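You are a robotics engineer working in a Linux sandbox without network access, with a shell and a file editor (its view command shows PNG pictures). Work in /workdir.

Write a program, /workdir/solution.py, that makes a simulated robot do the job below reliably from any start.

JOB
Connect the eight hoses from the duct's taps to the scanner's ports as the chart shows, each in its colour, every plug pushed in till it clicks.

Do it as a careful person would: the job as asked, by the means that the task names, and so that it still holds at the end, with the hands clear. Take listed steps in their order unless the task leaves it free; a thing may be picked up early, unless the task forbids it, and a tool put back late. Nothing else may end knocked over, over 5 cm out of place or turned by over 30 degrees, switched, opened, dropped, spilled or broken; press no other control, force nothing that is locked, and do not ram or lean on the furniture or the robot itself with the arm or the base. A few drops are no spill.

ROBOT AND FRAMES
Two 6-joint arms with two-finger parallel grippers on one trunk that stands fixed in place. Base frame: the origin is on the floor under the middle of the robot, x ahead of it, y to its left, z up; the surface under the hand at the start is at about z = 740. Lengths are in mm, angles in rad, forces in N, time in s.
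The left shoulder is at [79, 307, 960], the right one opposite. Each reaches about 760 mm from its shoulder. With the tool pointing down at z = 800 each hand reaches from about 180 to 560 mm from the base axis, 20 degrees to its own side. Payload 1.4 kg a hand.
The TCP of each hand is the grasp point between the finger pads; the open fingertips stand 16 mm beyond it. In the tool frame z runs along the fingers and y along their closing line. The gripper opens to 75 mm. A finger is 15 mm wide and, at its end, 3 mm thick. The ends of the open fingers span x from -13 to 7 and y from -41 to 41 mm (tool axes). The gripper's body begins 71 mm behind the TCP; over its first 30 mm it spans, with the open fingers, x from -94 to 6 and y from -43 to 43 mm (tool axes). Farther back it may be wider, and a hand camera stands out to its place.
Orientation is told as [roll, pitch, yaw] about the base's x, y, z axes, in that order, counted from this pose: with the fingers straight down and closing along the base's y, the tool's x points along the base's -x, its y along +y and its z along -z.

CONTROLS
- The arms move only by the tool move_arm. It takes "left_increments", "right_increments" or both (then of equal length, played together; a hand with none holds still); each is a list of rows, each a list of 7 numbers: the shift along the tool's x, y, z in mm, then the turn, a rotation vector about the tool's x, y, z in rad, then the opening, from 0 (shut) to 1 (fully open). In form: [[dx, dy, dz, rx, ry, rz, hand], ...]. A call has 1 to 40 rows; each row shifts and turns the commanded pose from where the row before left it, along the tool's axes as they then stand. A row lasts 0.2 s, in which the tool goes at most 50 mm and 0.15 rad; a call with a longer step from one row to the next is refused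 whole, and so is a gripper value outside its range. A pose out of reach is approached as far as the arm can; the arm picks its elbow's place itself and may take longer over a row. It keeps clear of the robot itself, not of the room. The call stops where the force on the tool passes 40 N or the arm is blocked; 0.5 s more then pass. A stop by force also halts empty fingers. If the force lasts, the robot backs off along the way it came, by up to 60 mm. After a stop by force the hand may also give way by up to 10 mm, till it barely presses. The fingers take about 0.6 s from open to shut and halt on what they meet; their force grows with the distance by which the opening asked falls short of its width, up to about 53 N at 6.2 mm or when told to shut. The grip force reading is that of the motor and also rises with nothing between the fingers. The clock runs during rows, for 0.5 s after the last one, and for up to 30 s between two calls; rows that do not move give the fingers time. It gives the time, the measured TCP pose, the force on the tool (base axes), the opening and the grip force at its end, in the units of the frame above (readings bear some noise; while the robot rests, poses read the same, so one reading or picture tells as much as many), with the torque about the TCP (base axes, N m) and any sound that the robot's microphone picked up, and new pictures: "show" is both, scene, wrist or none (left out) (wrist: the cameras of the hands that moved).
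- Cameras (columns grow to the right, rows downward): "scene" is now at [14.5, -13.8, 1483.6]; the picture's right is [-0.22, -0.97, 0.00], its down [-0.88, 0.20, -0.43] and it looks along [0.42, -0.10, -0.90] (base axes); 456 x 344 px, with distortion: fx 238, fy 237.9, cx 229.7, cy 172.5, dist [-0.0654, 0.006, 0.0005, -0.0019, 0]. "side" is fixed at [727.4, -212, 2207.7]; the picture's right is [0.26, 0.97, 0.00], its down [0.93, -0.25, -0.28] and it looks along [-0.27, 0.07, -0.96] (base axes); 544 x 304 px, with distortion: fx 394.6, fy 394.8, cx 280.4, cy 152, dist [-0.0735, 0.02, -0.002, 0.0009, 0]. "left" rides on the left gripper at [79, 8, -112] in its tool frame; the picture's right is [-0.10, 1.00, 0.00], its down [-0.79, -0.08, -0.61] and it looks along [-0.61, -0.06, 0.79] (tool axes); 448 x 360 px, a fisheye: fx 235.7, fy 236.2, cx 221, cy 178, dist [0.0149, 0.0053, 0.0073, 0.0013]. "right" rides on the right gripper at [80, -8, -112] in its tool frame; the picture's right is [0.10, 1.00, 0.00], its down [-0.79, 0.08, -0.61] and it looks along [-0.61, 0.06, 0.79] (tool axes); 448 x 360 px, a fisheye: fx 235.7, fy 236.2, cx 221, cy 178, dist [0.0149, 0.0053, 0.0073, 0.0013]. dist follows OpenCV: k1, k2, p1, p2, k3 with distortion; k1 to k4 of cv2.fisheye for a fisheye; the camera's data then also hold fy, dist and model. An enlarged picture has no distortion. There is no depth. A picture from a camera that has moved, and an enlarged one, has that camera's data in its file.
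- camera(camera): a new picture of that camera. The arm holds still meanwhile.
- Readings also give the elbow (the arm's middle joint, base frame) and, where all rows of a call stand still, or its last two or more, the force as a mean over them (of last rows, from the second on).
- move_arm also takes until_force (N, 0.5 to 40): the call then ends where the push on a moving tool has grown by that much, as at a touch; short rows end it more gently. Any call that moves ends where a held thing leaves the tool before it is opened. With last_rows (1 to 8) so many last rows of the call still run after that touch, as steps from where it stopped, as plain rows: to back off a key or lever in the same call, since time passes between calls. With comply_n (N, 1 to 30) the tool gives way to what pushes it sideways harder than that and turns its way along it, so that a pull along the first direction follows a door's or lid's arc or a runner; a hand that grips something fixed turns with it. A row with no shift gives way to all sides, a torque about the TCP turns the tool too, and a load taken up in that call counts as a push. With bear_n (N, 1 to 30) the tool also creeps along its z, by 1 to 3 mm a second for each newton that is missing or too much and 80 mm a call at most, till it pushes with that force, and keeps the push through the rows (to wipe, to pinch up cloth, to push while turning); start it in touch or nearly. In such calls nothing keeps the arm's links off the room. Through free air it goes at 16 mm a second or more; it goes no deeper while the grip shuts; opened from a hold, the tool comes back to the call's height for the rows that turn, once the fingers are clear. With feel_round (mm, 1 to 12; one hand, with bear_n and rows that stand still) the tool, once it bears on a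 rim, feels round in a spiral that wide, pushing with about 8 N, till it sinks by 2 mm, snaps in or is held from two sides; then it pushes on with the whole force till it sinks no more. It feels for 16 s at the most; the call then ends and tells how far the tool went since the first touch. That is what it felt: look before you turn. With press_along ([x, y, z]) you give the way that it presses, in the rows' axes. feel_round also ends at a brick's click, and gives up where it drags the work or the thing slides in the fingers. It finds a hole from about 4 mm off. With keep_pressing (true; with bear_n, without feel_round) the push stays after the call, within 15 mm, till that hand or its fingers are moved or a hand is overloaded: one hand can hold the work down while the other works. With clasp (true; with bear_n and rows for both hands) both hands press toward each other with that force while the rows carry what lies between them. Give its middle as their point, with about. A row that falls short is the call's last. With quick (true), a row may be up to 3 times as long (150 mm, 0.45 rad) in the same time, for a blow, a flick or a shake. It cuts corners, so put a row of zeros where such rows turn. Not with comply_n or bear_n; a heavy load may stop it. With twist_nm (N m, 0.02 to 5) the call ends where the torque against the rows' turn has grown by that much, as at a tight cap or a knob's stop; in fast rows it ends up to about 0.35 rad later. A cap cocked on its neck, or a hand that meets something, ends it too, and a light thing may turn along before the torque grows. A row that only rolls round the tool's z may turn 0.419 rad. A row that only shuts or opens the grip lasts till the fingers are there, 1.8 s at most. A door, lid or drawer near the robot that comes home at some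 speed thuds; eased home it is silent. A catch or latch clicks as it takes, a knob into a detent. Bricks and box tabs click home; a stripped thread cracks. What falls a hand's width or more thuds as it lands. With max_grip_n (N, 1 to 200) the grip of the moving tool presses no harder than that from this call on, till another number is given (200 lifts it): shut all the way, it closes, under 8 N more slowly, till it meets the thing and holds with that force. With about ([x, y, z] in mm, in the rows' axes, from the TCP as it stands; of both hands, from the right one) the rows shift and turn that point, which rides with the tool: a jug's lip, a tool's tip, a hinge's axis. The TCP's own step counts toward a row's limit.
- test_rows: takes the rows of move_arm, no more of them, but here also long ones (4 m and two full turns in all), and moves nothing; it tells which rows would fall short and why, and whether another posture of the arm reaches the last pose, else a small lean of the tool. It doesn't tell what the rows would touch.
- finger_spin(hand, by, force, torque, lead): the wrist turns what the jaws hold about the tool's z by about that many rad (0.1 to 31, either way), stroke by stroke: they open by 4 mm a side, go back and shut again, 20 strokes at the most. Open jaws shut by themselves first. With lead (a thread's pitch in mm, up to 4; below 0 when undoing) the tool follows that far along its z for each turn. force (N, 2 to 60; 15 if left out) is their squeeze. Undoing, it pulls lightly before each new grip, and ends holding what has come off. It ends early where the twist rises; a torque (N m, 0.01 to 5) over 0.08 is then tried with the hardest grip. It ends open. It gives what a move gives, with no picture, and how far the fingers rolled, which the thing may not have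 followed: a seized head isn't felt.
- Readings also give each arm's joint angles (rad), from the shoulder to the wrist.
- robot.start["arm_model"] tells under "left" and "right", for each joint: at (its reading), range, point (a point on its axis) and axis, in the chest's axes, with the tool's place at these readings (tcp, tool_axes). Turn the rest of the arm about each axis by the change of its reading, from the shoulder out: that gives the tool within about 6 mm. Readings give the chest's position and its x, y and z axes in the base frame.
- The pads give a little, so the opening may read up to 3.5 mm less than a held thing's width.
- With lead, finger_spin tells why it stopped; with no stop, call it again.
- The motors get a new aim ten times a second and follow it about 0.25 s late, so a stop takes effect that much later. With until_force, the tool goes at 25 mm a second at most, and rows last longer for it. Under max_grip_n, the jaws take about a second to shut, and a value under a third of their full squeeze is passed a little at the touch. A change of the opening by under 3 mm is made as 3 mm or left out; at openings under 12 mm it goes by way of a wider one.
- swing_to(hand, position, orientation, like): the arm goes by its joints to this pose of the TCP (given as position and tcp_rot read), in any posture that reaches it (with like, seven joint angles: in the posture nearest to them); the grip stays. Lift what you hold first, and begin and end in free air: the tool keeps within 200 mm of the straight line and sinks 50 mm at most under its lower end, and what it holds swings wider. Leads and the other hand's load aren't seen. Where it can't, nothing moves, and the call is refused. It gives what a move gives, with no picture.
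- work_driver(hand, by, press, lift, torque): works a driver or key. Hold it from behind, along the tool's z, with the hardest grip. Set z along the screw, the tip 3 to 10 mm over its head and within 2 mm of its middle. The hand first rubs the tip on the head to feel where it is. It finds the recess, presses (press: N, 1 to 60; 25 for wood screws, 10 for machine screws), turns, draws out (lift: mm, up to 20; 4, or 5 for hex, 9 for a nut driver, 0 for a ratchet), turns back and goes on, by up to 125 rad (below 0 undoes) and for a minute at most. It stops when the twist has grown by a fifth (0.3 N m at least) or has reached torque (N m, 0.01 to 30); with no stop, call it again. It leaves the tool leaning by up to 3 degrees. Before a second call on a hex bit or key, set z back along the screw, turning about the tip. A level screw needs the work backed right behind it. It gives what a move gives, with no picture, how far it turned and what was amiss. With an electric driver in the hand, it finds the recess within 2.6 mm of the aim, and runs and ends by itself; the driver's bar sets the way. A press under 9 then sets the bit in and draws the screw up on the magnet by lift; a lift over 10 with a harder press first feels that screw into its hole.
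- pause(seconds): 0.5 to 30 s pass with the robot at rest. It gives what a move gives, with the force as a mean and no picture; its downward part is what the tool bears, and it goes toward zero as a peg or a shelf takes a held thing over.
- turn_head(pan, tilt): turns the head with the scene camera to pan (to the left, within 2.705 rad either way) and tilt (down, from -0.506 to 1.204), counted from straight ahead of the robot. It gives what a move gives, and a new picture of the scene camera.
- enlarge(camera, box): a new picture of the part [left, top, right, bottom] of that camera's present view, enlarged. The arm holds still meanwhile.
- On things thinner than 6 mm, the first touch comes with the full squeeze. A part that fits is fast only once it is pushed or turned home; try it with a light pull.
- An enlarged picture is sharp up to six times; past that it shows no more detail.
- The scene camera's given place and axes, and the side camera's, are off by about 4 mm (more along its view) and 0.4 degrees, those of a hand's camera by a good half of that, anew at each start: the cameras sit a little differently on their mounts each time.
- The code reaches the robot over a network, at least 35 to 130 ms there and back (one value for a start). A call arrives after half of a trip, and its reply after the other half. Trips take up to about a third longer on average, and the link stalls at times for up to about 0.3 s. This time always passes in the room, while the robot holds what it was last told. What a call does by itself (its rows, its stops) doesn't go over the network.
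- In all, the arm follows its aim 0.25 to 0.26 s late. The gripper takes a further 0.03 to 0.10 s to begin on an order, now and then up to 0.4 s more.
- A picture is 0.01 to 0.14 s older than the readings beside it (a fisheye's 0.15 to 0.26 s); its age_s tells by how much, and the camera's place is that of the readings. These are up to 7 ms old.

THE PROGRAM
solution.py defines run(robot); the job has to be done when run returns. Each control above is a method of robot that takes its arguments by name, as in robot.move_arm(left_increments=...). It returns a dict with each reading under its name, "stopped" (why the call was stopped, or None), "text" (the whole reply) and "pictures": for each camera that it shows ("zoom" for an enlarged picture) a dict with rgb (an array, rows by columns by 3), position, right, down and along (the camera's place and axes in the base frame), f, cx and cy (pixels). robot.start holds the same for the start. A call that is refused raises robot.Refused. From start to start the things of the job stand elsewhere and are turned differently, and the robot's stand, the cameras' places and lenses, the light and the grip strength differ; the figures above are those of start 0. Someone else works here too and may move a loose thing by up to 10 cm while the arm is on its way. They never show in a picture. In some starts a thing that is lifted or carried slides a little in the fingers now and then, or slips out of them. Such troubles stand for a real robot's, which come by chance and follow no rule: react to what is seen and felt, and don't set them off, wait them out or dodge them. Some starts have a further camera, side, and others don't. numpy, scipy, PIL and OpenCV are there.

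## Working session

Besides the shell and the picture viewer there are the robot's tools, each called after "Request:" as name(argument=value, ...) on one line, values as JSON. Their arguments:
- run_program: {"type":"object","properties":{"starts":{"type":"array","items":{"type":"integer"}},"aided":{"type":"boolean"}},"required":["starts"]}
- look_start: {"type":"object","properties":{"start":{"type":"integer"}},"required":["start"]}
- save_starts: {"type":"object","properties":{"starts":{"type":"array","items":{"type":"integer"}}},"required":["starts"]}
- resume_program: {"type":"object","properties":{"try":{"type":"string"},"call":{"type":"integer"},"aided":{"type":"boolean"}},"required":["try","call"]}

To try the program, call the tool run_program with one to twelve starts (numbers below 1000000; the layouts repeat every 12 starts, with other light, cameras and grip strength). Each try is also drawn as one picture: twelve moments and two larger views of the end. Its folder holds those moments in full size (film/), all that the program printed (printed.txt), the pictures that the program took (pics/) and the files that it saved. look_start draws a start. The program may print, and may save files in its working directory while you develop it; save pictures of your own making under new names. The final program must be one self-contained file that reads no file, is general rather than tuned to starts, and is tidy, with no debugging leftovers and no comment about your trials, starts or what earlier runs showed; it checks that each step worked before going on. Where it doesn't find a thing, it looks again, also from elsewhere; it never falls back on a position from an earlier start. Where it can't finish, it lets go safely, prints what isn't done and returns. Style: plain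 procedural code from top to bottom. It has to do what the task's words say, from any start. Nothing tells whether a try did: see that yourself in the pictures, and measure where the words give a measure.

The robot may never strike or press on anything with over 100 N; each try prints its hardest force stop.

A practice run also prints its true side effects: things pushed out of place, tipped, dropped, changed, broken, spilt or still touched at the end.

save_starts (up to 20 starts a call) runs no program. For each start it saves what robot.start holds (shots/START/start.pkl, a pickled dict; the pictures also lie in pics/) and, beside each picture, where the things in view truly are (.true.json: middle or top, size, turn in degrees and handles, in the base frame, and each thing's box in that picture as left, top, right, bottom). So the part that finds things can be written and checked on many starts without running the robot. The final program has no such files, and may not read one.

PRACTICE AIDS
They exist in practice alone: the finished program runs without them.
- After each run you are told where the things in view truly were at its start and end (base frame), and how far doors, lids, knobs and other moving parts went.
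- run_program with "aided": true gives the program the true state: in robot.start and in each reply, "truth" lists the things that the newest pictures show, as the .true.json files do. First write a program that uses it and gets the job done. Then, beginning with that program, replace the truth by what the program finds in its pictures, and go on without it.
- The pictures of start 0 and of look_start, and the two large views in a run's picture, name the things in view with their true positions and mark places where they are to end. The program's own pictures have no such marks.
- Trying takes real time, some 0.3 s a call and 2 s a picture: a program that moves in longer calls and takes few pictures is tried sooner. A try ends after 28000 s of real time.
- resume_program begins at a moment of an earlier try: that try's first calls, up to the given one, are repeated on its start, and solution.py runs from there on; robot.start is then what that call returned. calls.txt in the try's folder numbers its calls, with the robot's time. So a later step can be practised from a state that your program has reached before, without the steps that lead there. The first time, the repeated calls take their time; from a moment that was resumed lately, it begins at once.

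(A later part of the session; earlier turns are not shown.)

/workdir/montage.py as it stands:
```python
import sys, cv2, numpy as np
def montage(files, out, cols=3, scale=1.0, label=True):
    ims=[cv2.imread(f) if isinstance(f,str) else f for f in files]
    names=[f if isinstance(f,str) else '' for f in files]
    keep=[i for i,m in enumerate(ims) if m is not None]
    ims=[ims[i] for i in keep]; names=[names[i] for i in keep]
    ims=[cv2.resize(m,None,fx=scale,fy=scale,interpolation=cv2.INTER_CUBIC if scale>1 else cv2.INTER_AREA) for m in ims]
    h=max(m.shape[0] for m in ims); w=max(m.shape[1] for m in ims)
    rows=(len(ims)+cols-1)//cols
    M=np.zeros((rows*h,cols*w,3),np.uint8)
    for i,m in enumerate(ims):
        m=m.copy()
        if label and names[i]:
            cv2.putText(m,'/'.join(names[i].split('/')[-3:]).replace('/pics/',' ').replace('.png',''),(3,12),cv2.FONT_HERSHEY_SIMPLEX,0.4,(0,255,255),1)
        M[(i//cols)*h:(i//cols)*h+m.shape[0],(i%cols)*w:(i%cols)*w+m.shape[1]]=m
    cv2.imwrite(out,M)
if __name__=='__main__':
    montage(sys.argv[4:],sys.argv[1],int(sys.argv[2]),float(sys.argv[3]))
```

```bash
cd /workdir; cat src/p5_plates.py src/p6_grips.py src/p7_table.py
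```

```text
# ---------------------------------------------------------------- seeing holes

def plate_of(name):
    return next(plate for plate, (names, _) in PLATES.items() if name in names)


def hole_frame(name):
    """A hole's place and the plate's axes, as the head camera saw them."""
    frame = STATE["frame"][plate_of(name)]
    return placed(frame, HOLES[name]), frame[1]


def hole_pattern(name, step):
    """Points of the plate around a hole, in the hole's frame, and how white the plate is there."""
    x0, x1, y0, y1 = PLATES[plate_of(name)][1]
    points = grid((x0 + 0.5, x1 - 1, max(y0 + 1, HOLES[name][1] - 64), min(y1 - 1, HOLES[name][1] + 64)), step, 0)
    look = sample(blur(STATE["look"][plate_of(name)], 0.8 * step), 2 * (points[..., 1::-1] - (y0, x0)))
    return points - HOLES[name] * (1, 1, 0), look


def marks(white, valid, sigma):
    """Small bright and dark marks of a picture, with its shading taken out and a spread of 1."""
    valid = valid.astype(np.float32)
    fine, coarse = (blur(white * valid, s) / np.maximum(blur(valid, s), 1e-3) for s in (sigma, 4 * sigma + 3))
    relief = (fine - coarse) * valid
    return relief / max(np.sqrt(np.sum(relief**2) / max(valid.sum(), 1)), 1e-3)


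def search_hole(pic, name, hole):
    """Frames near the expected one in which a hand camera's picture resembles the plate, the best first."""
    step, reach = 1.5, 24
    points, look = hole_pattern(name, step)
    pattern = marks(look, np.ones_like(look), 1.0)
    area = grid(np.r_[points[0, 0, 0], points[-1, -1, 0], points[0, 0, 1], points[-1, -1, 1]]
                + step * reach * np.array([-1, 1, -1, 1]), step, 0)
    white = blur(np.minimum(whiteness(pic["rgb"]) + 1, 200), 1.5)
    found = []
    for *lean, rise in itertools.product((-6, -3, 0, 3, 6), (-6, -3, 0, 3, 6), (-4, 0, 4), range(-21, 22, 7)):
        frame = hole[0] + UP * rise, turn(np.radians(lean)) @ hole[1]
        view = sample(white, project(pic, placed(frame, area)))
        relief = np.clip(marks(view, view > 0, 1.0), -2, 2.5)
        cell, score = peak(cv2.matchTemplate(relief, pattern, cv2.TM_CCOEFF_NORMED))
        found.append((score, (placed(frame, [*(cell - reach) * step, 0]), frame[1])))
    return [frame for _, frame in sorted(found, key=lambda item: -item[0])]


def fit_hole(pic, name, hole, plug, spread, sigmas):
    """The hole's frame that lays the plate's pattern best on a picture, and how well (1 is perfect).

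    spread is how far the frame may stray: along the picture's axes (mm), then in its turn (degrees).
    """
    def posed(x):
        return hole[0] + camera_axes(pic) @ (x * spread)[:3], turn(np.radians(x * spread)[3:]) @ hole[1]

    def relief(x):
        return marks(sample(white, project(pic, placed(posed(x), points))), valid, 1.0)[valid]

    x, score = np.zeros(6), 0.0
    for sigma in sigmas:
        points, look = hole_pattern(name, sigma)
        white = blur(whiteness(pic["rgb"]), 0.5 * sigma + 0.3)
        pixels = project(pic, placed(posed(x), points))
        valid = ((pixels > 6) & (pixels < np.subtract(white.shape[::-1], 7))).all(axis=2)
        for part in (BODY, PIN):
            valid &= outside(pic, placed(plug, part), pixels.reshape(-1, 2)).reshape(valid.shape) > 3
        if valid.mean() < 0.2:
            return hole, 0.0
        pattern = marks(look, valid, 1.0)[valid]
        x = solve(lambda x: relief(x) - pattern, x, 1.2, 0.03, rounds=14)
        score = float(np.mean(relief(x) * pattern))
    return posed(x), score

# ---------------------------------------------------------------- holding plugs

# In the tool's frame: the camera's line of sight to the fingertips, the way a held pin points, and where
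# the middle of a plug comes to sit when it is taken from the table or in the air.
SIGHT = unit([-79.0, 0.0, 112.0])
PIN_WAY = unit([np.sin(np.radians(54)), 0.0, np.cos(np.radians(54))])
TABLE_GRIP = 6.5 * PIN_WAY + 11.5 * SIGHT
AIR_GRIP = 8.0 * PIN_WAY + 11.0 * SIGHT
HANDOVER_HEIGHT = 1000.0


def held_plug(hand):
    """The held plug's frame in the base frame."""
    tool, held = pose(hand), STATE["held"][hand]
    return placed(tool, held[0]), tool[1] @ held[1]


def note_held(hand, plug):
    position, axes = pose(hand)
    STATE["held"][hand] = axes.T @ (plug[0] - position), axes.T @ plug[1]


def holds(hand):
    """Whether a plug is still between the fingers."""
    if hand in STATE["held"] and not 11.0 < reading(hand, "grip_width") < 17.0:
        log("LOST", hand, reading(hand, "grip_width"))  # DEV
        del STATE["held"][hand]
    return hand in STATE["held"]


def carry(goals, speed=170.0):
    """Moves hands and checks that they get there with what they hold."""
    holding = [hand for hand in SIDE if holds(hand)]
    if move(goals, speed)["stopped"]:
        raise Trouble("an arm was held up")
    if not all([holds(hand) for hand in holding]):
        raise Trouble("a plug slipped out")


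def inspect(hand, colour, pic=None):
    """Measures how the plug sits in the fingers; with a picture given, the last measure is kept to if it fits."""
    plug, quality = held_plug(hand), 0.0
    if pic is not None:
        plug, quality = refine_plug(pic, plug, [1, 1, 1, 2, 1.5, 1.5])
        log("  track", hand, quality)  # DEV
    if quality < 0.55:
        pic = close_up(hand, placed(held_plug(hand), [TIP, -0.8 * TIP]), 8)
        plug = held_plug(hand)
        guesses = [(plug[0] + plug[1][:, 0] * shift, plug[1]) for shift in range(-9, 10, 3)]
        plug, misfit = fit_plug(coloured(pic, colour, plug[0]), guesses, [4, 4, 0.1, 0.1, 0.1, 1])
        plug, quality = sharpened(pic, plug, (-7, -3.5, 0, 3.5, 7), (-12, 0, 12))
        dev_plug("held", hand, pic, plug, misfit, quality)  # DEV
        if misfit > 0.4:
            raise Trouble("the plug does not show between the fingers")
    note_held(hand, plug)


def grip_fault(hand):
    """How far the grip is from one that can push the plug home; up to 1 will do."""
    middle, axes = STATE["held"][hand]
    pin = axes[:, 0]
    lean = np.degrees(np.arctan2(pin[0], pin[2]))
    past_tips = (middle - (5, 0, 16)) @ pin
    return max(abs(lean - 53) / 10, abs(pin[1]) / 0.15, abs(past_tips + 6) / 5, abs(middle @ SIGHT - 9) / 7.5)


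def close_on(hand, colour, plug):
    """Shuts the fingers on a plug and checks the hold."""
    note_held(hand, (plug[0] - pose(hand)[1][:, 1] * ((plug[0] - pose(hand)[0]) @ pose(hand)[1][:, 1]), plug[1]))
    grip(hand, 0)
    if not holds(hand):
        raise Trouble("the fingers did not close on the plug")


def taking_pose(hand, plug, lean_back=0.0):
    """The tool pose that takes a hanging plug from the hand's own side; leaning back (degrees) clears the hose."""
    pin = turn([0, np.radians(lean_back), 0]) @ PIN_WAY
    axes = plug_axes(plug[1][:, 0], level(-68 * SIDE[hand])) @ plug_axes(pin, SIGHT).T
    return plug[0] - axes @ AIR_GRIP, axes


def showing_pose(hand, y):
    """The pose in which a hand, rolled on its side, lets the hose hang down beside it toward the robot."""
    return (np.array([460.0, y, HANDOVER_HEIGHT + 240]),
            tool_axes(-72 * SIDE[hand], 82) @ turn(UP * np.radians(90 * SIDE[hand])))


def hanging_place(hand, tool):
    """About where the free plug hangs under a hand in this pose."""
    hose = -tool[1] @ STATE["held"][hand][1][:, 0]
    return tool[0] + 95 * unit(hose * (1, 1, 0)) - 240 * UP


def find_hanging(hand, colour, expected, reach):
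    pic = close_up(hand, expected, 0.75 * reach + 28)
    found = hanging_plugs(coloured(pic, colour, expected), expected, reach)
    if not found:
        return None
    plug, misfit = min(found, key=lambda fit: fit[1] + np.linalg.norm(fit[0][0] - expected) / 2000)
    quality = 0  # DEV
    if reach < 30:
        plug, quality = sharpened(pic, plug, leans=(-8, 8))
    dev_plug("hanging", hand, pic, plug, misfit, quality)  # DEV
    return plug


def take_hanging(hand, colour):
    """Takes the plug that hangs under the other hand."""
    holder = OTHER[hand]
    tool = showing_pose(holder, 20 * SIDE[holder])
    expected = hanging_place(holder, tool)
    STATE["opening"][hand] = 1.0
    for shift in (20 * UP, -40 * UP, 70 * UP):
        position, axes = taking_pose(hand, (expected + shift, plug_axes(-UP, level(0))))
        carry({holder: tool, hand: (position - 120 * axes @ SIGHT, axes)})
        call("pause", seconds=1.5)
        plug = find_hanging(hand, colour, expected, 120)
        if plug is not None:
            log("  hangs at", (plug[0] - expected).round())  # DEV
            plug = plug[0], plug_axes(-UP, level(0))
            break
    for standoff, lean_back in ((60, 1), (24, 1), (0, 1), (0, 3.5), (0, 5), (0, 6), (0, 6), (0, 6)):
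        if plug is None:
            raise Trouble("the hanging plug is not in view")
        position, axes = taking_pose(hand, plug, lean_back)
        STATE["opening"][hand] = 40 / 75
        carry({hand: (position - standoff * axes @ SIGHT, axes)}, 100)
        plug = (standoff < 30 and find_hanging(hand, colour, plug[0], 25)) or find_hanging(hand, colour, plug[0], 70)
        if plug is not None and not standoff:
            off = pose(hand)[1].T @ (plug[0] - pose(hand)[0]) - AIR_GRIP
            if abs(off @ PIN_WAY) < 2.3 and -6 < off @ SIGHT < 3.5 and abs(off[1]) < 6:
                break
    else:
        raise Trouble("the hanging plug does not come between the fingers")
    close_on(hand, colour, plug)
    inspect(hand, colour)

# ---------------------------------------------------------------- hoses on the table

def box(x, y, z):
    return np.array(list(itertools.product(x, y, z)), float)


def arches():
    """Boxes, in the rig's frame, round the hoses that are already connected."""
    return [box((-12, 180), (min(TAPS[tap][1], PORTS[port][1]) - 12, max(TAPS[tap][1], PORTS[port][1]) + 12), (40, 195))
            for tap, port, _ in STATE["done"]]


SCANNER, DUCT = box((-48, 20), (-180, 180), (0, 42)), box((120, 200), (-238, 238), (0, 110))
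CHART = box((265, 420), (-222, 222), (0, 350))


def hand_points(opening):
    """Points on the fingers, the gripper and its camera, in the tool's frame."""
    fingers = [box(x, (-opening / 2 - thick, opening / 2 + thick), (z,))
               for x, thick, z in (((-11, 5), 3, 16), ((-16, 6), 7, -12), ((-30, 6), 17, -40))]
    return np.vstack([*fingers, box((-94, -45, 6), (-43, 0, 43), (-71, -101, -160)), box((65, 93), (-22, 22), (-126, -98))])


def reaches(hand, position, axes, room=0.08):
    """Whether the hand gets to a pose with room to spare in its joints, clear of the robot's platform."""
    points = placed((position, axes), hand_points(32))
    on_platform = (points[:, 0] < 181) & (abs(points[:, 1]) < 450) & (points[:, 2] < 900)
    return slack(hand, position, axes) >= room and not on_platform.any()


def is_free(hand, position, axes, opening, room=0.08):
    """Whether the hand reaches a pose and is clear there of the rig."""
    origin, rig_axes = STATE["frame"]["scanner"]
    local = (placed((position, axes), hand_points(opening)) - origin) @ rig_axes
    return reaches(hand, position, axes, room) and not any(
        ((local > solid.min(0) - 6) & (local < solid.max(0) + 6)).all(axis=1).any()
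        for solid in (SCANNER, DUCT, CHART, *arches()))


def survey(colour, side):
    """The head camera's view of the table on one side of the rig, as if from straight above, and its hose colour."""
    rig = STATE["frame"]["scanner"]
    bounds = (150, 770, *np.sort(np.round(rig[0][1] + side * np.array([110, 600]))))
    eye = turn_head(np.arctan2(np.mean(bounds[2:]), 400), 0.95)["position"]
    pic = {"rgb": head_view(grid(bounds, 1, LYING), 2, 2), "position": eye, "right": (0, 1, 0), "down": (1, 0, 0),
           "along": (0, 0, -1), "f": eye[2] - LYING, "cx": eye[1] - bounds[2], "cy": eye[0] - bounds[0]}
    pic["share"] = colour_share(pic["rgb"], colour, 1)
    for solid in (box((132, 184), (-199, 199), (70, 110)), CHART, *arches()):
        cv2.fillConvexPoly(pic["share"], cv2.convexHull(project(pic, placed(rig, solid)).astype(np.int32)), 0)
    return pic


def plan_grasp(hand, plug, pic):
    """The cost and tool pose of the best way to take a lying plug; None if there is none."""
    bearing = np.degrees(np.arctan2(plug[1][1, 0], plug[1][0, 0]))
    lanes = placed(plug, np.vstack([grid((-12, 10, 11, 22), 1, -4), grid((-12, 10, -22, -11), 1, -4)]))
    crowding = float(sample(pic["share"], project(pic, lanes)).mean())
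    plans = []
    for lean, skew in itertools.product((-36, -25, -12, 2, 16), (0, -7, 7, -14, 14)):
        axes = tool_axes(bearing + 180 + skew, lean)
        position = plug[0] - axes @ TABLE_GRIP
        if is_free(hand, position, axes, 32) and is_free(hand, position - 70 * axes @ SIGHT, axes, 32, 0.03):
            plans.append((30 * crowding + (lean > -36) * (2.5 + lean / 40) + (skew / 14)**2, position, axes))
    return min(plans, key=lambda plan: plan[0], default=None)


def best_grasp(hand, pic, spread, expected=None):
    """The lying plug in a picture that is easiest to take, and the tool pose for it; None if there is none."""
    choices = []
    for plug, misfit in lying_plugs(pic, spread):
        plan = plan_grasp(hand, plug, pic)
        if plan is not None:
            failures = sum(np.linalg.norm(plug[0][:2] - place[:2]) < 25 for place in STATE["failed at"])
            detour = 0.0 if expected is None else np.linalg.norm(plug[0][:2] - expected[:2]) / 20
            choices.append((plan[0] + 8 * misfit + 2.5 * failures + detour, plug, plan[1:]))
    dev_choices(hand, pic, choices)  # DEV
    return min(choices, key=lambda choice: choice[0], default=None)


def pick_plug(hand, colour, plug, tool):
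    """Takes a lying plug, looking at it again with the hand's camera on the way down."""
    STATE["failed at"].append(plug[0])
    STATE["opening"][hand] = 50 / 75
    above = tool[0] - 70 * tool[1] @ SIGHT
    carry({hand: (above + UP * 50, tool[1]) if slack(hand, above + UP * 50, tool[1]) > 0.03 else (above, tool[1])})
    for standoff in (70, 20, 0, 0, 0):
        STATE["opening"][hand] = (50 if standoff > 30 else 32) / 75
        carry({hand: (tool[0] - standoff * tool[1] @ SIGHT, tool[1])}, 120)
        pic = close_up(hand, plug[0], 70 if standoff > 30 else 34)
        choice = best_grasp(hand, coloured(pic, colour, plug[0]), [4, 4, 5, 4, 4, 15], plug[0])
        if choice is None or (standoff < 30 and np.linalg.norm(choice[1][0][:2] - plug[0][:2]) > 16):
            raise Trouble("the plug is not where it was seen")
        plug = choice[1]
        if standoff < 30:
            plug, quality = sharpened(pic, plug)
            dev_plug("lying", hand, pic, plug, 0, quality)  # DEV
        tool = plug[0] - choice[2][1] @ TABLE_GRIP, choice[2][1]
        off = tool[0] - pose(hand)[0]
        if not standoff and abs(off @ plug[1][:, 0]) < 2.3 and abs(off @ tool[1][:, 1]) < 5 and off[2] > -1.8:
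            break
    close_on(hand, colour, plug)
    carry({hand: rise(hand, pose(hand)[0][2] + 110)}, 100)
    inspect(hand, colour)
    STATE["failed at"].pop()


def hold_up(hand):
    """Lifts a hose clear of the table, beside the rig, with the hose swinging round in front of the hand."""
    x, y, _ = pose(hand)[0]
    carry({hand: in_line(hand, (np.clip(x, 340, 440), y, 1060), 30)})
    carry({hand: in_line(hand, (430, y, HANDOVER_HEIGHT + 240), 60, 90 * SIDE[hand])})


def pick_up(hand, colour):
    """Picks a hose of this colour up by one of its plugs."""
    park("left", "right")
    choice = best_grasp(hand, survey(colour, SIDE[hand]), [3, 3, 0.01, 0.01, 0.01, 15])
    if choice is None:
        raise Trouble(f"no {colour} plug can be taken")
    pick_plug(hand, colour, choice[1], choice[2])
    hold_up(hand)
```

```bash
cd /workdir; cat src/p8_insert.py src/p9_main.py src/dev.py dev/build.py dev/sum.py dev/off.py
```

```text
# ---------------------------------------------------------------- pushing plugs home

def plug_tip(hand):
    return placed(held_plug(hand), TIP)


def upright(hand, heading, tip, normal=UP):
    """The tool pose that puts the held plug's tip at this place, its pin against normal and the hand toward heading."""
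    held = STATE["held"][hand]
    axes = plug_axes(-normal, level(heading)) @ plug_axes(held[1][:, 0], SIGHT).T
    return tip - axes @ placed(held, TIP), axes


def expected_hole(hand, name):
    """Where a hand will find a hole by its own readings, which differ from the head camera's."""
    place, axes = hole_frame(name)
    return place + STATE["hole offset"][hand], axes


def best_heading(hand, name, place):
    """The heading (degrees) nearest to the arm's own in which a hand reaches a hole and stays clear of the hoses."""
    inward = -SIDE[hand]
    wanted = inward * arm_bearing(hand, place)
    if name in TAPS:
        hoses = [(tap, port) for tap, port, _ in STATE["chart"] if -inward * (TAPS[name] - TAPS[tap])[1] >= 0]
        beyond = max(-inward * (0.45 * TAPS[tap] + 0.55 * PORTS[port] - TAPS[name])[1] for tap, port in hoses)
        wanted = max(wanted, np.degrees(np.arctan2(beyond + 72, 92)))
    else:
        wanted = np.clip(wanted, 10, 42)
    for heading in sorted(range(0, 81, 2), key=lambda heading: abs(heading - wanted)):
        if all(reaches(hand, *upright(hand, inward * heading, place + UP * height)) for height in (-15, 60)):
            return inward * heading
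    raise Trouble(f"hole {name} is out of reach")


def hover(hand, name, height):
    """The pose with the held plug's tip at this height over a hole."""
    place = expected_hole(hand, name)[0]
    return upright(hand, best_heading(hand, name, place), place + UP * height)


def find_hole(hand, name):
    """The frame of a hole as the camera of the hand above it sees it."""
    expected = expected_hole(hand, name)
    pic = close_up(hand, expected[0], 85)
    fits = [fit_hole(pic, name, frame, held_plug(hand), [8, 8, 8, 5, 5, 5], (2.5, 1.2))
            for frame in search_hole(pic, name, expected)[:3]]
    hole, score = max(fits, key=lambda fit: fit[1])
    dev_hole("find", hand, name, pic, hole, score)  # DEV
    if score < 0.6:
        raise Trouble(f"hole {name} is not in view")
    STATE["hole offset"][hand] = hole[0] - hole_frame(name)[0]
    return hole


def watch_hole(hand, name, colour, hole):
    """Measures anew how the plug sits in the fingers and where the hole is; None if the hole doesn't show.

    From low down the plate's distance can't be judged, so there it is taken from the arm's readings.
    """
    pic = close_up(hand, [hole[0], placed(held_plug(hand), -0.4 * TIP)], 30)
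    inspect(hand, colour, pic)
    spread = [3, 3, 2, 1, 1, 1] if (pic["position"] - hole[0]) @ hole[1][:, 2] > 42 else [3, 3, 0.01, 0.4, 0.4, 0.1]
    seen, score = fit_hole(pic, name, hole, held_plug(hand), spread, (2.5, 1.2, 0.6))
    dev_hole("watch", hand, name, pic, seen, score)  # DEV
    return seen if score > 0.45 else None


def landing(hand, hole):
    """How far ahead and left of the hole the tip lands if the shoulder lowers it, and its height over the plate.

    Also gives how each of the three changes with the joints (mm per rad).
    """
    q, tip, normal = joints(hand), plug_tip(hand), hole[1][:, 2]
    left = level(np.degrees(q[0]) + 90)
    rates = jacobian(hand, q, tip)
    ahead = unit(np.cross(left, normal))
    ways = np.array([ahead - normal * (ahead @ rates[:, 1]) / (normal @ rates[:, 1]), np.cross(normal, ahead), normal])
    return ways @ (tip - hole[0]), ways @ rates


def depth_in(hand, hole):
    """How deep the pin is in the hole, from where the camera's line of sight to the hole passes the pin."""
    eye, (middle, axes) = hand_camera(hand)["position"], held_plug(hand)
    return TIP[0] - np.linalg.lstsq(np.column_stack([axes[:, 0], eye - hole[0]]), eye - middle, rcond=None)[0][0]


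def nudge(hand, joint, change):
    """Turns one joint a little while the others stay where their friction holds them."""
    before, way = joints(hand), np.eye(6)[joint] * np.sign(change)
    aim = np.where(way, before + change + STATE["sag"][hand] + way * FRICTION, STATE["aim"][hand])
    play({hand: [aim, aim]})
    note_sag(hand, before, way)
    log("  nudge", joint, round(1000 * change, 1), "got", np.round(1000 * (joints(hand) - before), 1))  # DEV


def pushing(hand, force):
    """How far the joints' commands have to lead for the plug's tip to push with this force (N)."""
    return jacobian(hand, joints(hand), plug_tip(hand)).T @ force / 1000 / STIFFNESS


def planar_steps(hand):
    """The joint steps that take the tip 1 mm forward, 1 mm down, or pitch the hand about it by 1 degree."""
    q = joints(hand)
    rates = jacobian(hand, q, plug_tip(hand))[:, 1:4]
    return np.pad(np.linalg.inv([level(np.degrees(q[0])) @ rates, -rates[2], np.degrees([1, 1, 1])]).T, ((0, 0), (1, 2)))


def line_up(hand, name, colour, heading, hole, short, aside):
    """Brings the tip just over the plate, about so many mm short and left of the hole; None if it fails."""
    for tries in range(12):
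        (ahead, left, height), rates = landing(hand, hole)
        normal = hole[1][:, 2]
        lean = angle_between(held_plug(hand)[1][:, 0], -normal)
        if not (tries and -4.5 < ahead + short < 1.5 and abs(left) < 5 and 2.5 < height < 10 and lean < 2.5):
            goal = hole[0] + normal * (6.5 if tries else 20) - short * level(np.degrees(joints(hand)[0]))
            carry({hand: upright(hand, heading, goal, normal)}, 60)
        elif abs(left - aside) > 0.6 + 0.07 * tries:
            nudge(hand, 4, (aside - left) / rates[1, 4])
        else:
            return hole
        hole = watch_hole(hand, name, colour, hole)
        if hole is None:
            break
    return None


def slide_in(hand, hole, beyond):
    """Sets the tip down and slides it forward under a light load till it drops or is beyond mm past the hole."""
    (_, _, height), rates = landing(hand, hole)
    forward = planar_steps(hand)[0]
    load = pushing(hand, -2 * hole[1][:, 2])
    start = STATE["aim"][hand].copy()
    start[1] = joints(hand)[1] + STATE["sag"][hand][1] + FRICTION[1] - height / rates[2, 1]
    play({hand: [start, start, start + 0.6 * load, start + load]})
    for way in np.arange(2, 19, 1.5):
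        ahead, _, height = landing(hand, hole)[0]
        log("   slide", way, landing(hand, hole)[0].round(1))  # DEV
        if height < -3.2 or ahead > beyond:
            break
        play({hand: [start + load + forward * way]})
    rest = joints(hand) + STATE["sag"][hand]
    play({hand: [rest + share * load for share in (1.5, 2.5, 2.5, 1.2, 1.2)]})


def is_in(hand, hole):
    """Whether the pin is in the hole's mouth at least."""
    _, left, height = landing(hand, hole)[0]
    return depth_in(hand, hole) > 2.0 and height < -1.8 and abs(left) < 3


def enter(hand, name, colour):
    """Puts the held plug's pin into a hole as far as it slides freely; returns the hole's frame."""
    sag = STATE["sag"][hand]
    for short, aside, beyond in ((0, 0, 2), (1.5, 0, 4), (1, 1.2, 3), (1, -1.2, 3), (4, 0, 6), (2, 2.2, 4), (2, -2.2, 4)):
        inspect(hand, colour)
        if grip_fault(hand) > 1.15:
            raise Trouble("the plug has shifted in the fingers")
        hole = find_hole(hand, name)
        hole = line_up(hand, name, colour, best_heading(hand, name, hole[0]), hole, short, aside)
        if hole is not None:
            dev_try(hand, name, hole)  # DEV
            slide_in(hand, hole, beyond)
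            hole = watch_hole(hand, name, colour, hole)
            log("ENTER", hand, name, aside, hole and depth_in(hand, hole), hole and is_in(hand, hole))  # DEV
        if hole is not None and is_in(hand, hole):
            return hole
        STATE["sag"][hand] = sag
        carry({hand: rise(hand, pose(hand)[0][2] + 50)}, 60)
    raise Trouble(f"the pin does not find hole {name}")


def press(hand, normal, force):
    """Pushes the pin along the hole with this force (N), rocking it a little; returns whether it clicked.

    The push slants forward, and outward if need be, as the command of the soft arm has to stay clear of the robot.
    """
    rest = joints(hand) + STATE["sag"][hand]
    forward = unit(pose(hand)[1][:, 2] * (1, 1, 0))
    for extra in np.arange(0, 0.45, 0.03):
        lead = pushing(hand, force * ((0.3 + 0.6 * extra) * forward + 0.7 * extra * level(0) - normal))
        if reaches(hand, *arm_pose(hand, rest + lead), 0.02):
            break
    rock = 2.5 * planar_steps(hand)[2]
    leads = [lead / 2, lead, lead + rock, lead - rock, lead + rock, lead - rock, lead / 2, lead / 30, lead / 30]
    log("  press", force, "extra", extra)  # DEV
    return "snap" in play({hand: [np.clip(rest + lead, LOW, HIGH) for lead in leads]}, quick=True)["text"]


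def seat(hand, name, colour, hole):
    """Pushes an entered plug till it clicks."""
    for force in (27, 32, 38, 44, 50, 50):
        if depth_in(hand, hole) > 12.1 or press(hand, hole[1][:, 2], force):
            log("SEAT", hand, name, force)  # DEV
            return
        hole = watch_hole(hand, name, colour, hole) or hole
    raise Trouble(f"the plug does not click into hole {name}")


def let_go(*hands):
    """Opens the fingers round their plugs and draws them back."""
    for hand in hands:
        STATE["held"].pop(hand, None)
        STATE["opening"][hand] = 26 / 75
    play({hand: [joints(hand) + STATE["sag"][hand]] * 3 for hand in hands})
    goals = {}
    for hand in hands:
        STATE["aim"][hand] = joints(hand) + STATE["sag"][hand]
        position, axes = pose(hand)
        ways = [UP * 20 - back * axes @ SIGHT for back in (36, 24, 12)]
        goals[hand] = position + next((way for way in ways if reaches(hand, position + way, axes, 0.02)), UP * 20), axes
    move(goals, 100)

# ---------------------------------------------------------------- the job

def side_by_side(near, height):
    """Carries both plugs, pins down, to in front of the robot; the near hand's is the farther out."""
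    carry({hand: upright(hand, -50 * SIDE[hand], np.array([430 if hand == near else 370, 95 * SIDE[hand], height]))
           for hand in SIDE})


def secure(near, colour):
    """Gets both plugs of one hose into the two hands, each in a grip that can push it home."""
    for _ in range(8):
        holding = [hand for hand in SIDE if holds(hand)]
        if not holding:
            pick_up(near, colour)
        elif len(holding) == 1:
            take_hanging(OTHER[holding[0]], colour)
        else:
            side_by_side(near, 1020)
            for hand in SIDE:
                inspect(hand, colour)
            worst = max(SIDE, key=grip_fault)
            log("faults", [round(grip_fault(hand), 2) for hand in SIDE])  # DEV
            if grip_fault(worst) <= 1:
                return
            side_by_side(near, 1100)
            let_go(worst)
    raise Trouble("the plugs do not sit well in the fingers")


def connect(tap, port, colour):
    """Connects one hose. Both pins are entered before either is pushed home, so that till then all can be undone."""
    near = "left" if TAPS[tap][1] > 0 else "right"
    holes = {near: tap, OTHER[near]: port}
    secure(near, colour)
    dev_checkpoint()  # DEV
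    for heights in ((130, 170), (55, 55)):
        carry({hand: hover(hand, name, height) for (hand, name), height in zip(holes.items(), heights)})
    entered = {hand: enter(hand, name, colour) for hand, name in holes.items()}
    for hand, name in holes.items():
        seat(hand, name, colour, entered[hand])
    let_go(*SIDE)
    STATE["done"].append((tap, port, colour))
    park(*SIDE)


def run(robot):
    if not dev_restore(robot):  # DEV
        begin(robot)
        park(*SIDE)
        STATE["chart"] = sorted(study_rig(), key=lambda row: (row[2] != "red", abs(TAPS[row[0]][1])))
    for row in STATE["chart"]:
        for attempt in range(3):
            if row in STATE["done"]: break
            log("======", row); dev_checkpoint()  # DEV
            try:
                connect(*row)
            except Trouble as trouble:
                log("TROUBLE", trouble); print(row, trouble)
                if STATE["held"]:
                    move({hand: rise(hand, 1000) for hand in SIDE})
        if STATE["held"]: break
    print(len(STATE["done"]), "done")
import pickle, time, base64, zlib
np.set_printoptions(precision=2, suppress=True, linewidth=200)
_OUT = open("out.txt", "w"); _LOG = []; _N = [0]
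def log(*a):
    print('%4d %6.1f' % (_N[0], LINK["readings"]["t"]), *[round(float(x), 3) if isinstance(x, (float, np.floating)) else x for x in a], file=_OUT, flush=True)
def dev_call(c, kw, r):
    _N[0] += 1
    extra = [l for l in r['text'].split('\n') if not l.startswith(('t:', 'left_', 'right_', 'chest', 'head', 'left joints', 'right joints', 'stops so far'))]
    if c not in ('enlarge', 'camera', 'turn_head') and extra: log('  !!', c, str(extra)[:260])
    if 'truth' in r: LINK['truth'] = r['truth']
def dev_move(h, goal):
    p, R = pose(h); e = p - goal[0]
    if VERBOSE > 1 or np.linalg.norm(e) > 9: log('  move', h[0], np.round(goal[0]), 'err', e.round(1), np.degrees(turn_vector(R @ goal[1].T)).round(1), 'sag', np.round(1000 * STATE['sag'][h]).astype(int), 'F', reading(h, 'force'))
def dev_keep(name, *data):
    pickle.dump(data, open('%s_%04d.pkl' % (name, _N[0]), 'wb'))
def dev_image(name, im):
    cv2.imwrite('%04d_%s.jpg' % (_N[0], name), np.ascontiguousarray(np.clip(im, 0, 255).astype(np.uint8)[..., ::-1]))
def dev_checkpoint():
    open('state_%04d.bin' % _N[0], 'wb').write(zlib.compress(pickle.dumps(STATE))); log('checkpoint')
def dev_restore(robot):
    if RESUME is None: return False
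    LINK.update(robot=robot, readings=robot.start); STATE.update(pickle.loads(zlib.decompress(base64.b64decode(RESUME[1])))); _N[0] = RESUME[0]
    return True
def true_plugs():
    out = []
    for t in LINK.get('truth', []):
        if 'plug' in t['name']:
            a, b = np.radians(t['yaw'] + 90), np.radians(t['tilt']); d = np.array([np.cos(a) * np.sin(b), np.sin(a) * np.sin(b), -np.cos(b)])
            out.append((np.array(t['centre'], float) - 2.75 * d, d))
    return out
VERBOSE = False
RESUME = None
def dev_plug(kind, hand, pic, plug, misfit, quality):
    p, R = pose(hand); a = R.T @ plug[1][:, 0]; m = R.T @ (plug[0] - p); z = plug[1].T @ R[:, 1]
    txt = 'pin %.1f y %.1f dep %.1f th %.1f side %.1f roll %.0f mis %.2f q %.2f' % (m @ PIN_WAY, m[1], m @ SIGHT, np.degrees(np.arctan2(a[0], a[2])), np.degrees(a[1]), (np.degrees(np.arctan2(z[2], z[1])) + 30) % 60 - 30, misfit, quality)
    log(kind, hand[0], plug[0].round(0), txt, 'w', reading(hand, 'grip_width')); dev_image(kind, overlay(pic, [plug], text='%d %s' % (_N[0], kind)))
def dev_choices(hand, pic, choices):
    choices = sorted(choices, key=lambda c: c[0])
    if pic['rgb'].shape[0] > 460:
        log('choices', ' '.join('(%.0f %.0f: %.1f)' % (*c[1][0][:2], c[0]) for c in choices)); dev_image('table', overlay(pic, [c[1] for c in choices])[::-1, ::-1])
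    elif not choices or pic['position'][2] > 935: dev_image('near', overlay(pic, [c[1] for c in choices])); log('near', [(c[1][0].round(0).tolist(), round(c[0], 1)) for c in choices])
def overlay(pic, plugs=(), hole=None, name=None, text=''):
    im = np.clip(pic['rgb'], 0, 255).astype(np.uint8); im = np.ascontiguousarray((255 * (im / 255.) ** 0.7).astype(np.uint8))
    for pl in plugs:
        for part in (BODY, COLLAR, PIN, CONE):
            u = project(pic, placed(pl, part)).astype(np.float32)
            cv2.polylines(im, [np.clip(cv2.convexHull(u) * 16, -1e6, 1e6).astype(np.int32)], True, (0, 255, 0), 1, cv2.LINE_8, 4)
    if hole is not None:
        for n in PLATES[plate_of(name)][0]:
            u = project(pic, placed(hole, prism([(0, 4.1)], 16)[:, [1, 2, 0]] + HOLES[n] - HOLES[name]))
            if abs(u).max() < 2000: cv2.polylines(im, [(u * 16).astype(np.int32)], True, (255, 255, 0), 1, cv2.LINE_8, 4)
    cv2.putText(im, text, (4, im.shape[0] - 6), 0, 0.6, (255, 0, 255), 2)
    return im
def dev_hole(kind, hand, name, pic, hole, score):
    (a, l, h), _ = landing(hand, hole); e = hole_frame(name); v = unit((hole[0] - pic['position']) * (1, 1, 0)); d = plug_tip(hand) - hole[0]
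    pin = hole[1].T @ held_plug(hand)[1][:, 0]; m = STATE['held'][hand]
    log(kind, hand[0], name, 's %.2f' % score, 'ahead %.1f left %.1f h %.1f' % (a, l, h), 'view %.1f %.1f' % (d @ v, d @ np.cross(UP, v)), 'lean %.1f' % np.degrees(np.arccos(-pin[2])),
        *(('off', (hole[0] - e[0]).round(1), np.degrees(turn_vector(hole[1] @ e[1].T)).round(1)) if kind == 'find' else ('held', placed(m, TIP).round(1))))
    if VERBOSE: dev_keep(kind, {**pic, 'rgb': np.clip(pic['rgb'], 0, 255).astype(np.uint8)}, held_plug(hand), hole, name, hand)
    dev_image(kind, overlay(pic, [held_plug(hand)], hole, name, '%d %s %s' % (_N[0], kind, name)))
def dev_try(hand, name, hole):
    (a, l, h), _ = landing(hand, hole); v = unit((hole[0] - hand_camera(hand)['position']) * (1, 1, 0)); b = np.degrees(joints(hand)[0])
    STATE['try'] = 'ahead %.1f left %.1f h %.1f skew %.0f cam %.0f' % (a, l, h, np.degrees(np.arctan2(v[1], v[0])) - b, (hand_camera(hand)['position'] - hole[0])[2]); log('TRY', hand[0], name, STATE['try'])
"""build.py [-final] [-v] [-r RUN CALL] last_part.py"""
import sys, glob, base64, re
a=sys.argv[1:]; final='-final' in a
parts=sorted(glob.glob('/workdir/src/p[0-9]_*.py'))
extra=[x for x in a if x.endswith('.py')]
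src='\n'.join(open(p).read().rstrip('\n')+'\n' for p in parts)
if final:
    src='\n'.join(l for l in src.split('\n') if not l.rstrip().endswith('# DEV'))
    src=re.sub(r'\n{4,}','\n\n\n',src)
else:
    src+='\n'+open('/workdir/src/dev.py').read()
    if '-v' in a: src+='VERBOSE = True\n'
    if '-r' in a:
        i=a.index('-r'); b=open('/workdir/runs/%s/state_%04d.bin'%(a[i+1],int(a[i+2])),'rb').read()
        src+='RESUME = (%d, %r)\n'%(int(a[i+2]),base64.b64encode(b))
    for e in extra: src+='\n'+open(e).read()
compile(src,'solution.py','exec')
open('/workdir/solution.py','w').write(src); print(len(src.split('\n')),'lines')
import sys,re,glob
for d in sys.argv[1:]:
    L=open(d+'/out.txt').read().split('\n'); print('##',d); cur=''
    for l in L:
        t=l[12:]; n=l[:4].strip()
        if t.startswith('======'):
            if cur: print(cur)
            cur=n+' '+''.join(re.findall(r"'(\w)'",t))+':'
        elif t.startswith('choices'): cur+=' S'
        elif t.startswith('near'): cur+=' n'
        elif t.startswith('lying'): cur+='l'
        elif t.startswith('  hangs at'): cur+=' H'
        elif t.startswith('hanging'): cur+='h'
        elif t.startswith('faults'): cur+=' f'+'/'.join(re.findall(r'\d\.\d+',t))
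        elif t.startswith('ENTER'): w=t.split(); cur+=' %s%s'%(w[2],'+' if w[-1]=='True' else '-')
        elif t.startswith('SEAT'): w=t.split(); cur+=' %s@%s'%(w[2],w[3])
        elif t.startswith('LOST'): cur+=' LOST(%s)'%n
        elif t.startswith('TROUBLE'): cur+=' !%s[%s]'%(n,t[8:])
        elif t.startswith('NOTE'): cur+=' <%s>'%t[5:]
        elif '!!' in t and ('stopped' in t or 'thud' in t):
            cur+=' (%s %s)'%(n,' '.join(k for k in ('thud','blocked','left the tool','force','body') if k in t))
    print(cur)
import sys, json, glob, pickle, os
sys.path.insert(0,'/workdir')
import numpy as np, cv2
from montage import montage
np.set_printoptions(precision=2, suppress=True, linewidth=170)
def use(*parts, ns):
    for p in parts: exec(compile(open('/workdir/src/'+p).read(),p,'exec'),ns)
def loadpic(f):
    f=f.replace('.png','').replace('.json','')
    p=json.load(open(f+'.json')); p['rgb']=cv2.imread(f+'.png')[:,:,::-1].copy()
    for k in ('position','right','down','along'): p[k]=np.array(p[k],float)
    return p
def bgr(a): 
    a=np.clip(a,0,255).astype(np.uint8)
    return np.ascontiguousarray(a[:,:,::-1]) if a.ndim==3 else cv2.cvtColor(a,cv2.COLOR_GRAY2BGR)
def useall(ns):
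    for p in sorted(glob.glob('/workdir/src/p[0-9]_*.py')): exec(compile(open(p).read(),p,'exec'),ns)
    ns['log']=lambda *a: print('   ',*[round(float(x),3) if isinstance(x,(float,np.floating)) else x for x in a]) if ns.get('SAY',True) else None
    for n in ('dev_call','dev_move','dev_keep','dev_image','dev_checkpoint','dev_plug','dev_choices'): ns[n]=lambda *a: None
def fake_close_up(ns, files):
    pics=[loadpic(f) for f in files]
    def close_up(camera, points, least=76):
        def q(p):
            u=ns['project'](p,np.reshape(points,(-1,3))); h,w=p['rgb'].shape[:2]
            return ((u[:,0]>0)&(u[:,0]<w)&(u[:,1]>0)&(u[:,1]<h)).mean()+p['f']*1e-5
        return max(pics,key=q)
    ns['close_up']=close_up
    return pics
def devtools(ns):
    s=open('/workdir/src/dev.py').read(); exec(s[s.index('def overlay'):],ns)
```

```bash
cd /workdir; python3 dev/build.py; python3 dev/sum.py runs/031_start*; ls runs/031_start4 | head -20; ls runs/031_start4/film; cat runs/031_start4/printed.txt | tail -30; awk '$1>=410 && $1<=485' runs/031_start4/out.txt
```

```text
1430 lines
## runs/031_start0
13 D2: S nllh Hhhhh f0.46/0.43 D+ 2+ D@27 2@32
84 C5: S nllllh Hhhhhh f1.12/0.78h Hhhhhh f0.98/0.93 C+ 5- 5+ C@27 (194 force) (196 force) (198 force) (200 force) !201[the plug does not click into hole 5]
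202 C5: (203 force) !203[an arm was held up] (204 blocked)
204 C5: (205 force) !205[an arm was held up] (206 blocked)
## runs/031_start3
13 D2: S nllh Hhhhh f0.46/0.63 D+ 2+ D@27 2@27
78 C5: S nlllh Hhhhh f0.51/0.68 C+ 5+ C@27 5@32
151 B1: S nllh Hhhhhh f0.54/0.64 B+ 1+ B@27 1@32
222 A3: S !227[no red plug can be taken]
227 A3: S !232[no red plug can be taken]
232 A3: S !237[no red plug can be taken]
237 E7: S nllllh Hhhh f0.22/0.53 E+ 7+ E@27 7@27
305 F4: S nl (316 force) !316[an arm was held up]
316 F4: S nllll (339 thud)h Hhhh f0.34/0.78 F+ 4+ F@27 4@27
388 G8: S nlllh Hhhhh f0.77/0.53 G+ 8+ G@27 8@27
469 H6: S !474[no blue plug can be taken]
474 H6: S !479[no blue plug can be taken]
479 H6: S !484[no blue plug can be taken]
## runs/031_start4
13 D2: S nllllh Hhhh f0.54/0.24 D+ 2+ D@27 2@27
86 C5: S nlllh Hhhhhhh f0.66/0.94 C+ 5+ C@27 5@32
164 B1: S nllllh Hhhhhh f0.62/0.73 B- B+ 1+ B@27 1@32
256 A3: S !261[no red plug can be taken]
261 A3: S !266[no red plug can be taken]
266 A3: S !271[no red plug can be taken]
271 E7: S nllllh Hhhhhhhh f0.69/0.7 E+ 7+ E@27 7@32
348 F4: S nllllh Hhhh f0.31/0.7 F+ 4+ F@27 4@32
419 G8: S nllllh Hhhh f0.51/1.04h Hhhh !470[the hanging plug is not in view]
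471 G8:h Hhhhhh !490[the hanging plug is not in view]
491 G8: !500[the hanging plug is not in view]
## runs/031_start9
13 D2: S nllh Hhhhhh f0.56/0.68 D+ 2+ D@27 2@27
82 C5: S nllh Hhhhh f0.56/1.02h Hhhhhh f0.58/0.71 C+ 5- 5+ C@27 5@27
190 B1: S nllh Hhhhh f1.99/0.7h Hhhhhh f1.1/0.71h Hhhhh f0.48/0.68 B+ 1+ B@27 1@27
295 A3: S n !303[the plug is not where it was seen]
303 A3: S n !314[the plug is not where it was seen]
314 A3: S n !325[the plug is not where it was seen]
325 E7: S nllll LOST(345) !345[the fingers did not close on the plug]
345 E7: (346 left the tool) S nllll (369 thud)h Hhhh (381 left the tool) !381[an arm was held up]
382 E7: LOST(382)h Hhhh !395[the hanging plug is not in view]
0018_table.jpg
0021_near.jpg
0023_lying.jpg
0025_lying.jpg
0027_lying.jpg
0029_lying.jpg
0032_held.jpg
0037_hanging.jpg
0039_hanging.jpg
0041_hanging.jpg
0043_hanging.jpg
0045_held.jpg
0047_held.jpg
0048_held.jpg
0051_held.jpg
0052_find.jpg
0054_watch.jpg
0056_watch.jpg
0058_watch.jpg
0060_watch.jpg
00_0s.png
01_32s.png
02_70s.png
03_107s.png
04_145s.png
05_206s.png
06_278s.png
07_346s.png
08_460s.png
09_516s.png
10_600s.png
11_679s.png
('A', '3', 'red') no red plug can be taken
('A', '3', 'red') no red plug can be taken
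('A', '3', 'red') no red plug can be taken
('G', '8', 'blue') the hanging plug is not in view
('G', '8', 'blue') the hanging plug is not in view
('G', '8', 'blue') the hanging plug is not in view
5 done
 410  546.3   !! move_arm ['heard: snap']
 410  549.0 SEAT right F 27
 410  549.0   press 27 extra 0.06
 412  551.4   track left 0.761
 412  551.4 watch l 4 s 0.92 ahead 3.4 left -0.1 h -9.0 view -0.3 -0.8 lean 0.2 held [20.6 -0.3 30.2]
 412  551.4   press 32 extra 0.12
 413  551.4   !! move_arm ['heard: snap']
 413  554.1 SEAT left 4 32
 418  565.3   parked left [ 2. -1.  5. -4.  4.  1.]
 419  566.0   parked right [  3.   9. -11.   2.  -8.   3.]
 419  566.0 ====== ('G', '8', 'blue')
 419  566.0 checkpoint
 424  567.2 choices (498 -373: 1.5) (540 -369: 2.7)
 427  574.0 near [([531.0, -369.0, 746.0], np.float64(2.9)), ([489.0, -371.0, 745.0], np.float64(3.2))]
 429  576.4 lying r [ 533. -367.  744.] pin 8.9 y 1.5 dep 34.0 th 56.4 side -13.4 roll -5 mis 0.00 q 0.86 w 32.0
 431  578.2 lying r [ 534. -367.  744.] pin 6.6 y -1.1 dep 17.9 th 56.2 side -13.5 roll -5 mis 0.00 q 0.85 w 32.0
 433  580.0 lying r [ 534. -368.  744.] pin 7.1 y -0.9 dep 16.7 th 55.9 side -13.9 roll -3 mis 0.00 q 0.89 w 32.0
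 435  581.8 lying r [ 534. -367.  744.] pin 6.9 y -0.9 dep 16.7 th 55.7 side -14.0 roll -2 mis 0.00 q 0.88 w 32.0
 437  585.6   move r [ 531. -373.  870.] err [ -1.4   0.7 -19.7] [ 0.7  1.4 -0.2] sag [ 0 -3  0 -5 -5  2] F [-0.4, 1.4, -0.8]
 438  585.6 held r [ 530. -368.  846.] pin 4.6 y 0.1 dep 5.0 th 39.2 side -8.8 roll 11 mis 0.12 q 0.54 w 14.6
 443  602.0 hanging l [333.   9. 966.] pin 62.8 y -13.3 dep 39.4 th 60.4 side -8.9 roll -25 mis 0.05 q 0.00 w 75.1
 443  602.0   hangs at [-47.  81. -34.]
 445  605.3 hanging l [336.  17. 967.] pin 8.9 y 4.4 dep 63.9 th 59.2 side -8.3 roll -30 mis 0.05 q 0.00 w 40.1
 447  607.3 hanging l [336.  13. 965.] pin 8.1 y 0.4 dep 39.4 th 61.8 side 0.2 roll -11 mis 0.05 q 0.83 w 40.1
 449  609.7 hanging l [336.  12. 963.] pin 10.1 y 0.8 dep 12.6 th 55.3 side 0.5 roll -12 mis 0.06 q 0.87 w 40.1
 451  611.7 held l [335.  12. 964.] pin 9.8 y -0.7 dep 12.4 th 55.7 side 0.4 roll -16 mis 0.11 q 0.86 w 13.9
 453  618.2 held l [ 370.   96. 1044.] pin 10.1 y -0.7 dep 12.0 th 55.2 side 0.0 roll -15 mis 0.11 q 0.86 w 13.9
 454  618.2 held r [ 439.  -89. 1042.] pin 6.7 y -0.5 dep 16.8 th 55.9 side -1.2 roll -9 mis 0.18 q 0.78 w 14.6
 454  618.2 faults [np.float64(0.51), np.float64(1.04)]
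 460  632.5 hanging r [394.   7. 967.] pin 65.7 y -39.7 dep 102.2 th 60.8 side 12.4 roll 23 mis 0.07 q 0.00 w 75.1
 460  632.5   hangs at [ 25. -40. -33.]
 462  634.7 hanging r [394.  -5. 968.] pin 9.0 y -3.6 dep 60.5 th 61.4 side 21.9 roll 24 mis 0.08 q 0.00 w 40.1
 464  637.6 hanging r [393. -12. 968.] pin 6.5 y -0.4 dep 29.2 th 73.6 side -6.0 roll 26 mis 0.07 q 0.82 w 40.1
 467  640.9 hanging r [400.  31. 966.] pin -4.0 y 6.7 dep 52.5 th 44.4 side -14.9 roll -20 mis 0.09 q 0.00 w 40.1
 470  643.9 TROUBLE the hanging plug is not in view
 471  645.2 ====== ('G', '8', 'blue')
 471  645.2 checkpoint
 474  649.2 hanging r [368.  -5. 973.] pin 60.1 y -17.5 dep 81.1 th 50.2 side 30.8 roll 13 mis 0.14 q 0.00 w 75.1
 474  649.2   hangs at [ -1. -52. -27.]
 476  651.2 hanging r [385. -10. 968.] pin 15.4 y -18.4 dep 73.1 th 79.7 side 12.2 roll -20 mis 0.09 q 0.00 w 40.1
 479  654.4 hanging r [395.  11. 962.] pin 4.0 y -2.1 dep 58.0 th 50.9 side -6.3 roll -28 mis 0.10 q 0.00 w 40.1
 482  656.8 hanging r [394.  41. 959.] pin 5.8 y 12.9 dep 37.0 th 53.3 side -2.4 roll -26 mis 0.08 q 0.00 w 40.1
 485  659.0 hanging r [401.  81. 959.] pin -1.8 y 10.5 dep 50.2 th 55.9 side 11.3 roll -29 mis 0.09 q 0.00 w 40.1
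```

View /workdir/start0/pics/000_side.png

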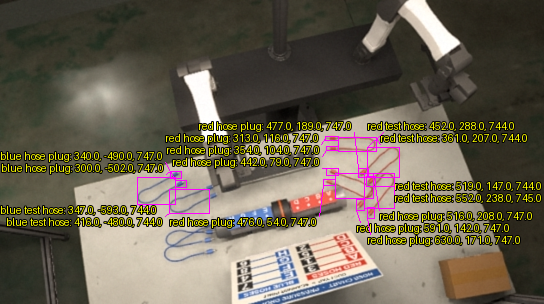

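```bash
cd /workdir; R=runs/031_start4; ls $R/pics | awk -F_ '$1>=455 && $1<=500' | tr '\n' ' '; python3 montage.py tmp/m.png 4 1.0 $R/0460_hanging.jpg $R/0462_hanging.jpg $R/0464_hanging.jpg $R/0467_hanging.jpg $R/0474_hanging.jpg $R/0476_hanging.jpg $R/0479_hanging.jpg $R/0482_hanging.jpg $R/0485_hanging.jpg $R/0454_held.jpg $R/0453_held.jpg $R/0443_hanging.jpg
```

```text
455_zoom.json 455_zoom.png 463_scene.json 463_scene.png 464_zoom.json 464_zoom.png 465_zoom.json 465_zoom.png 466_zoom.json 466_zoom.png 467_zoom.json 467_zoom.png 470_zoom.json 470_zoom.png 472_zoom.json 472_zoom.png 474_zoom.json 474_zoom.png 476_zoom.json 476_zoom.png 478_zoom.json 478_zoom.png 481_zoom.json 481_zoom.png 487_zoom.json 487_zoom.png 489_zoom.json 489_zoom.png 491_zoom.json 491_zoom.png 493_zoom.json 493_zoom.png 495_zoom.json 495_zoom.png 497_zoom.json 497_zoom.png 498_zoom.json 498_zoom.png 
```

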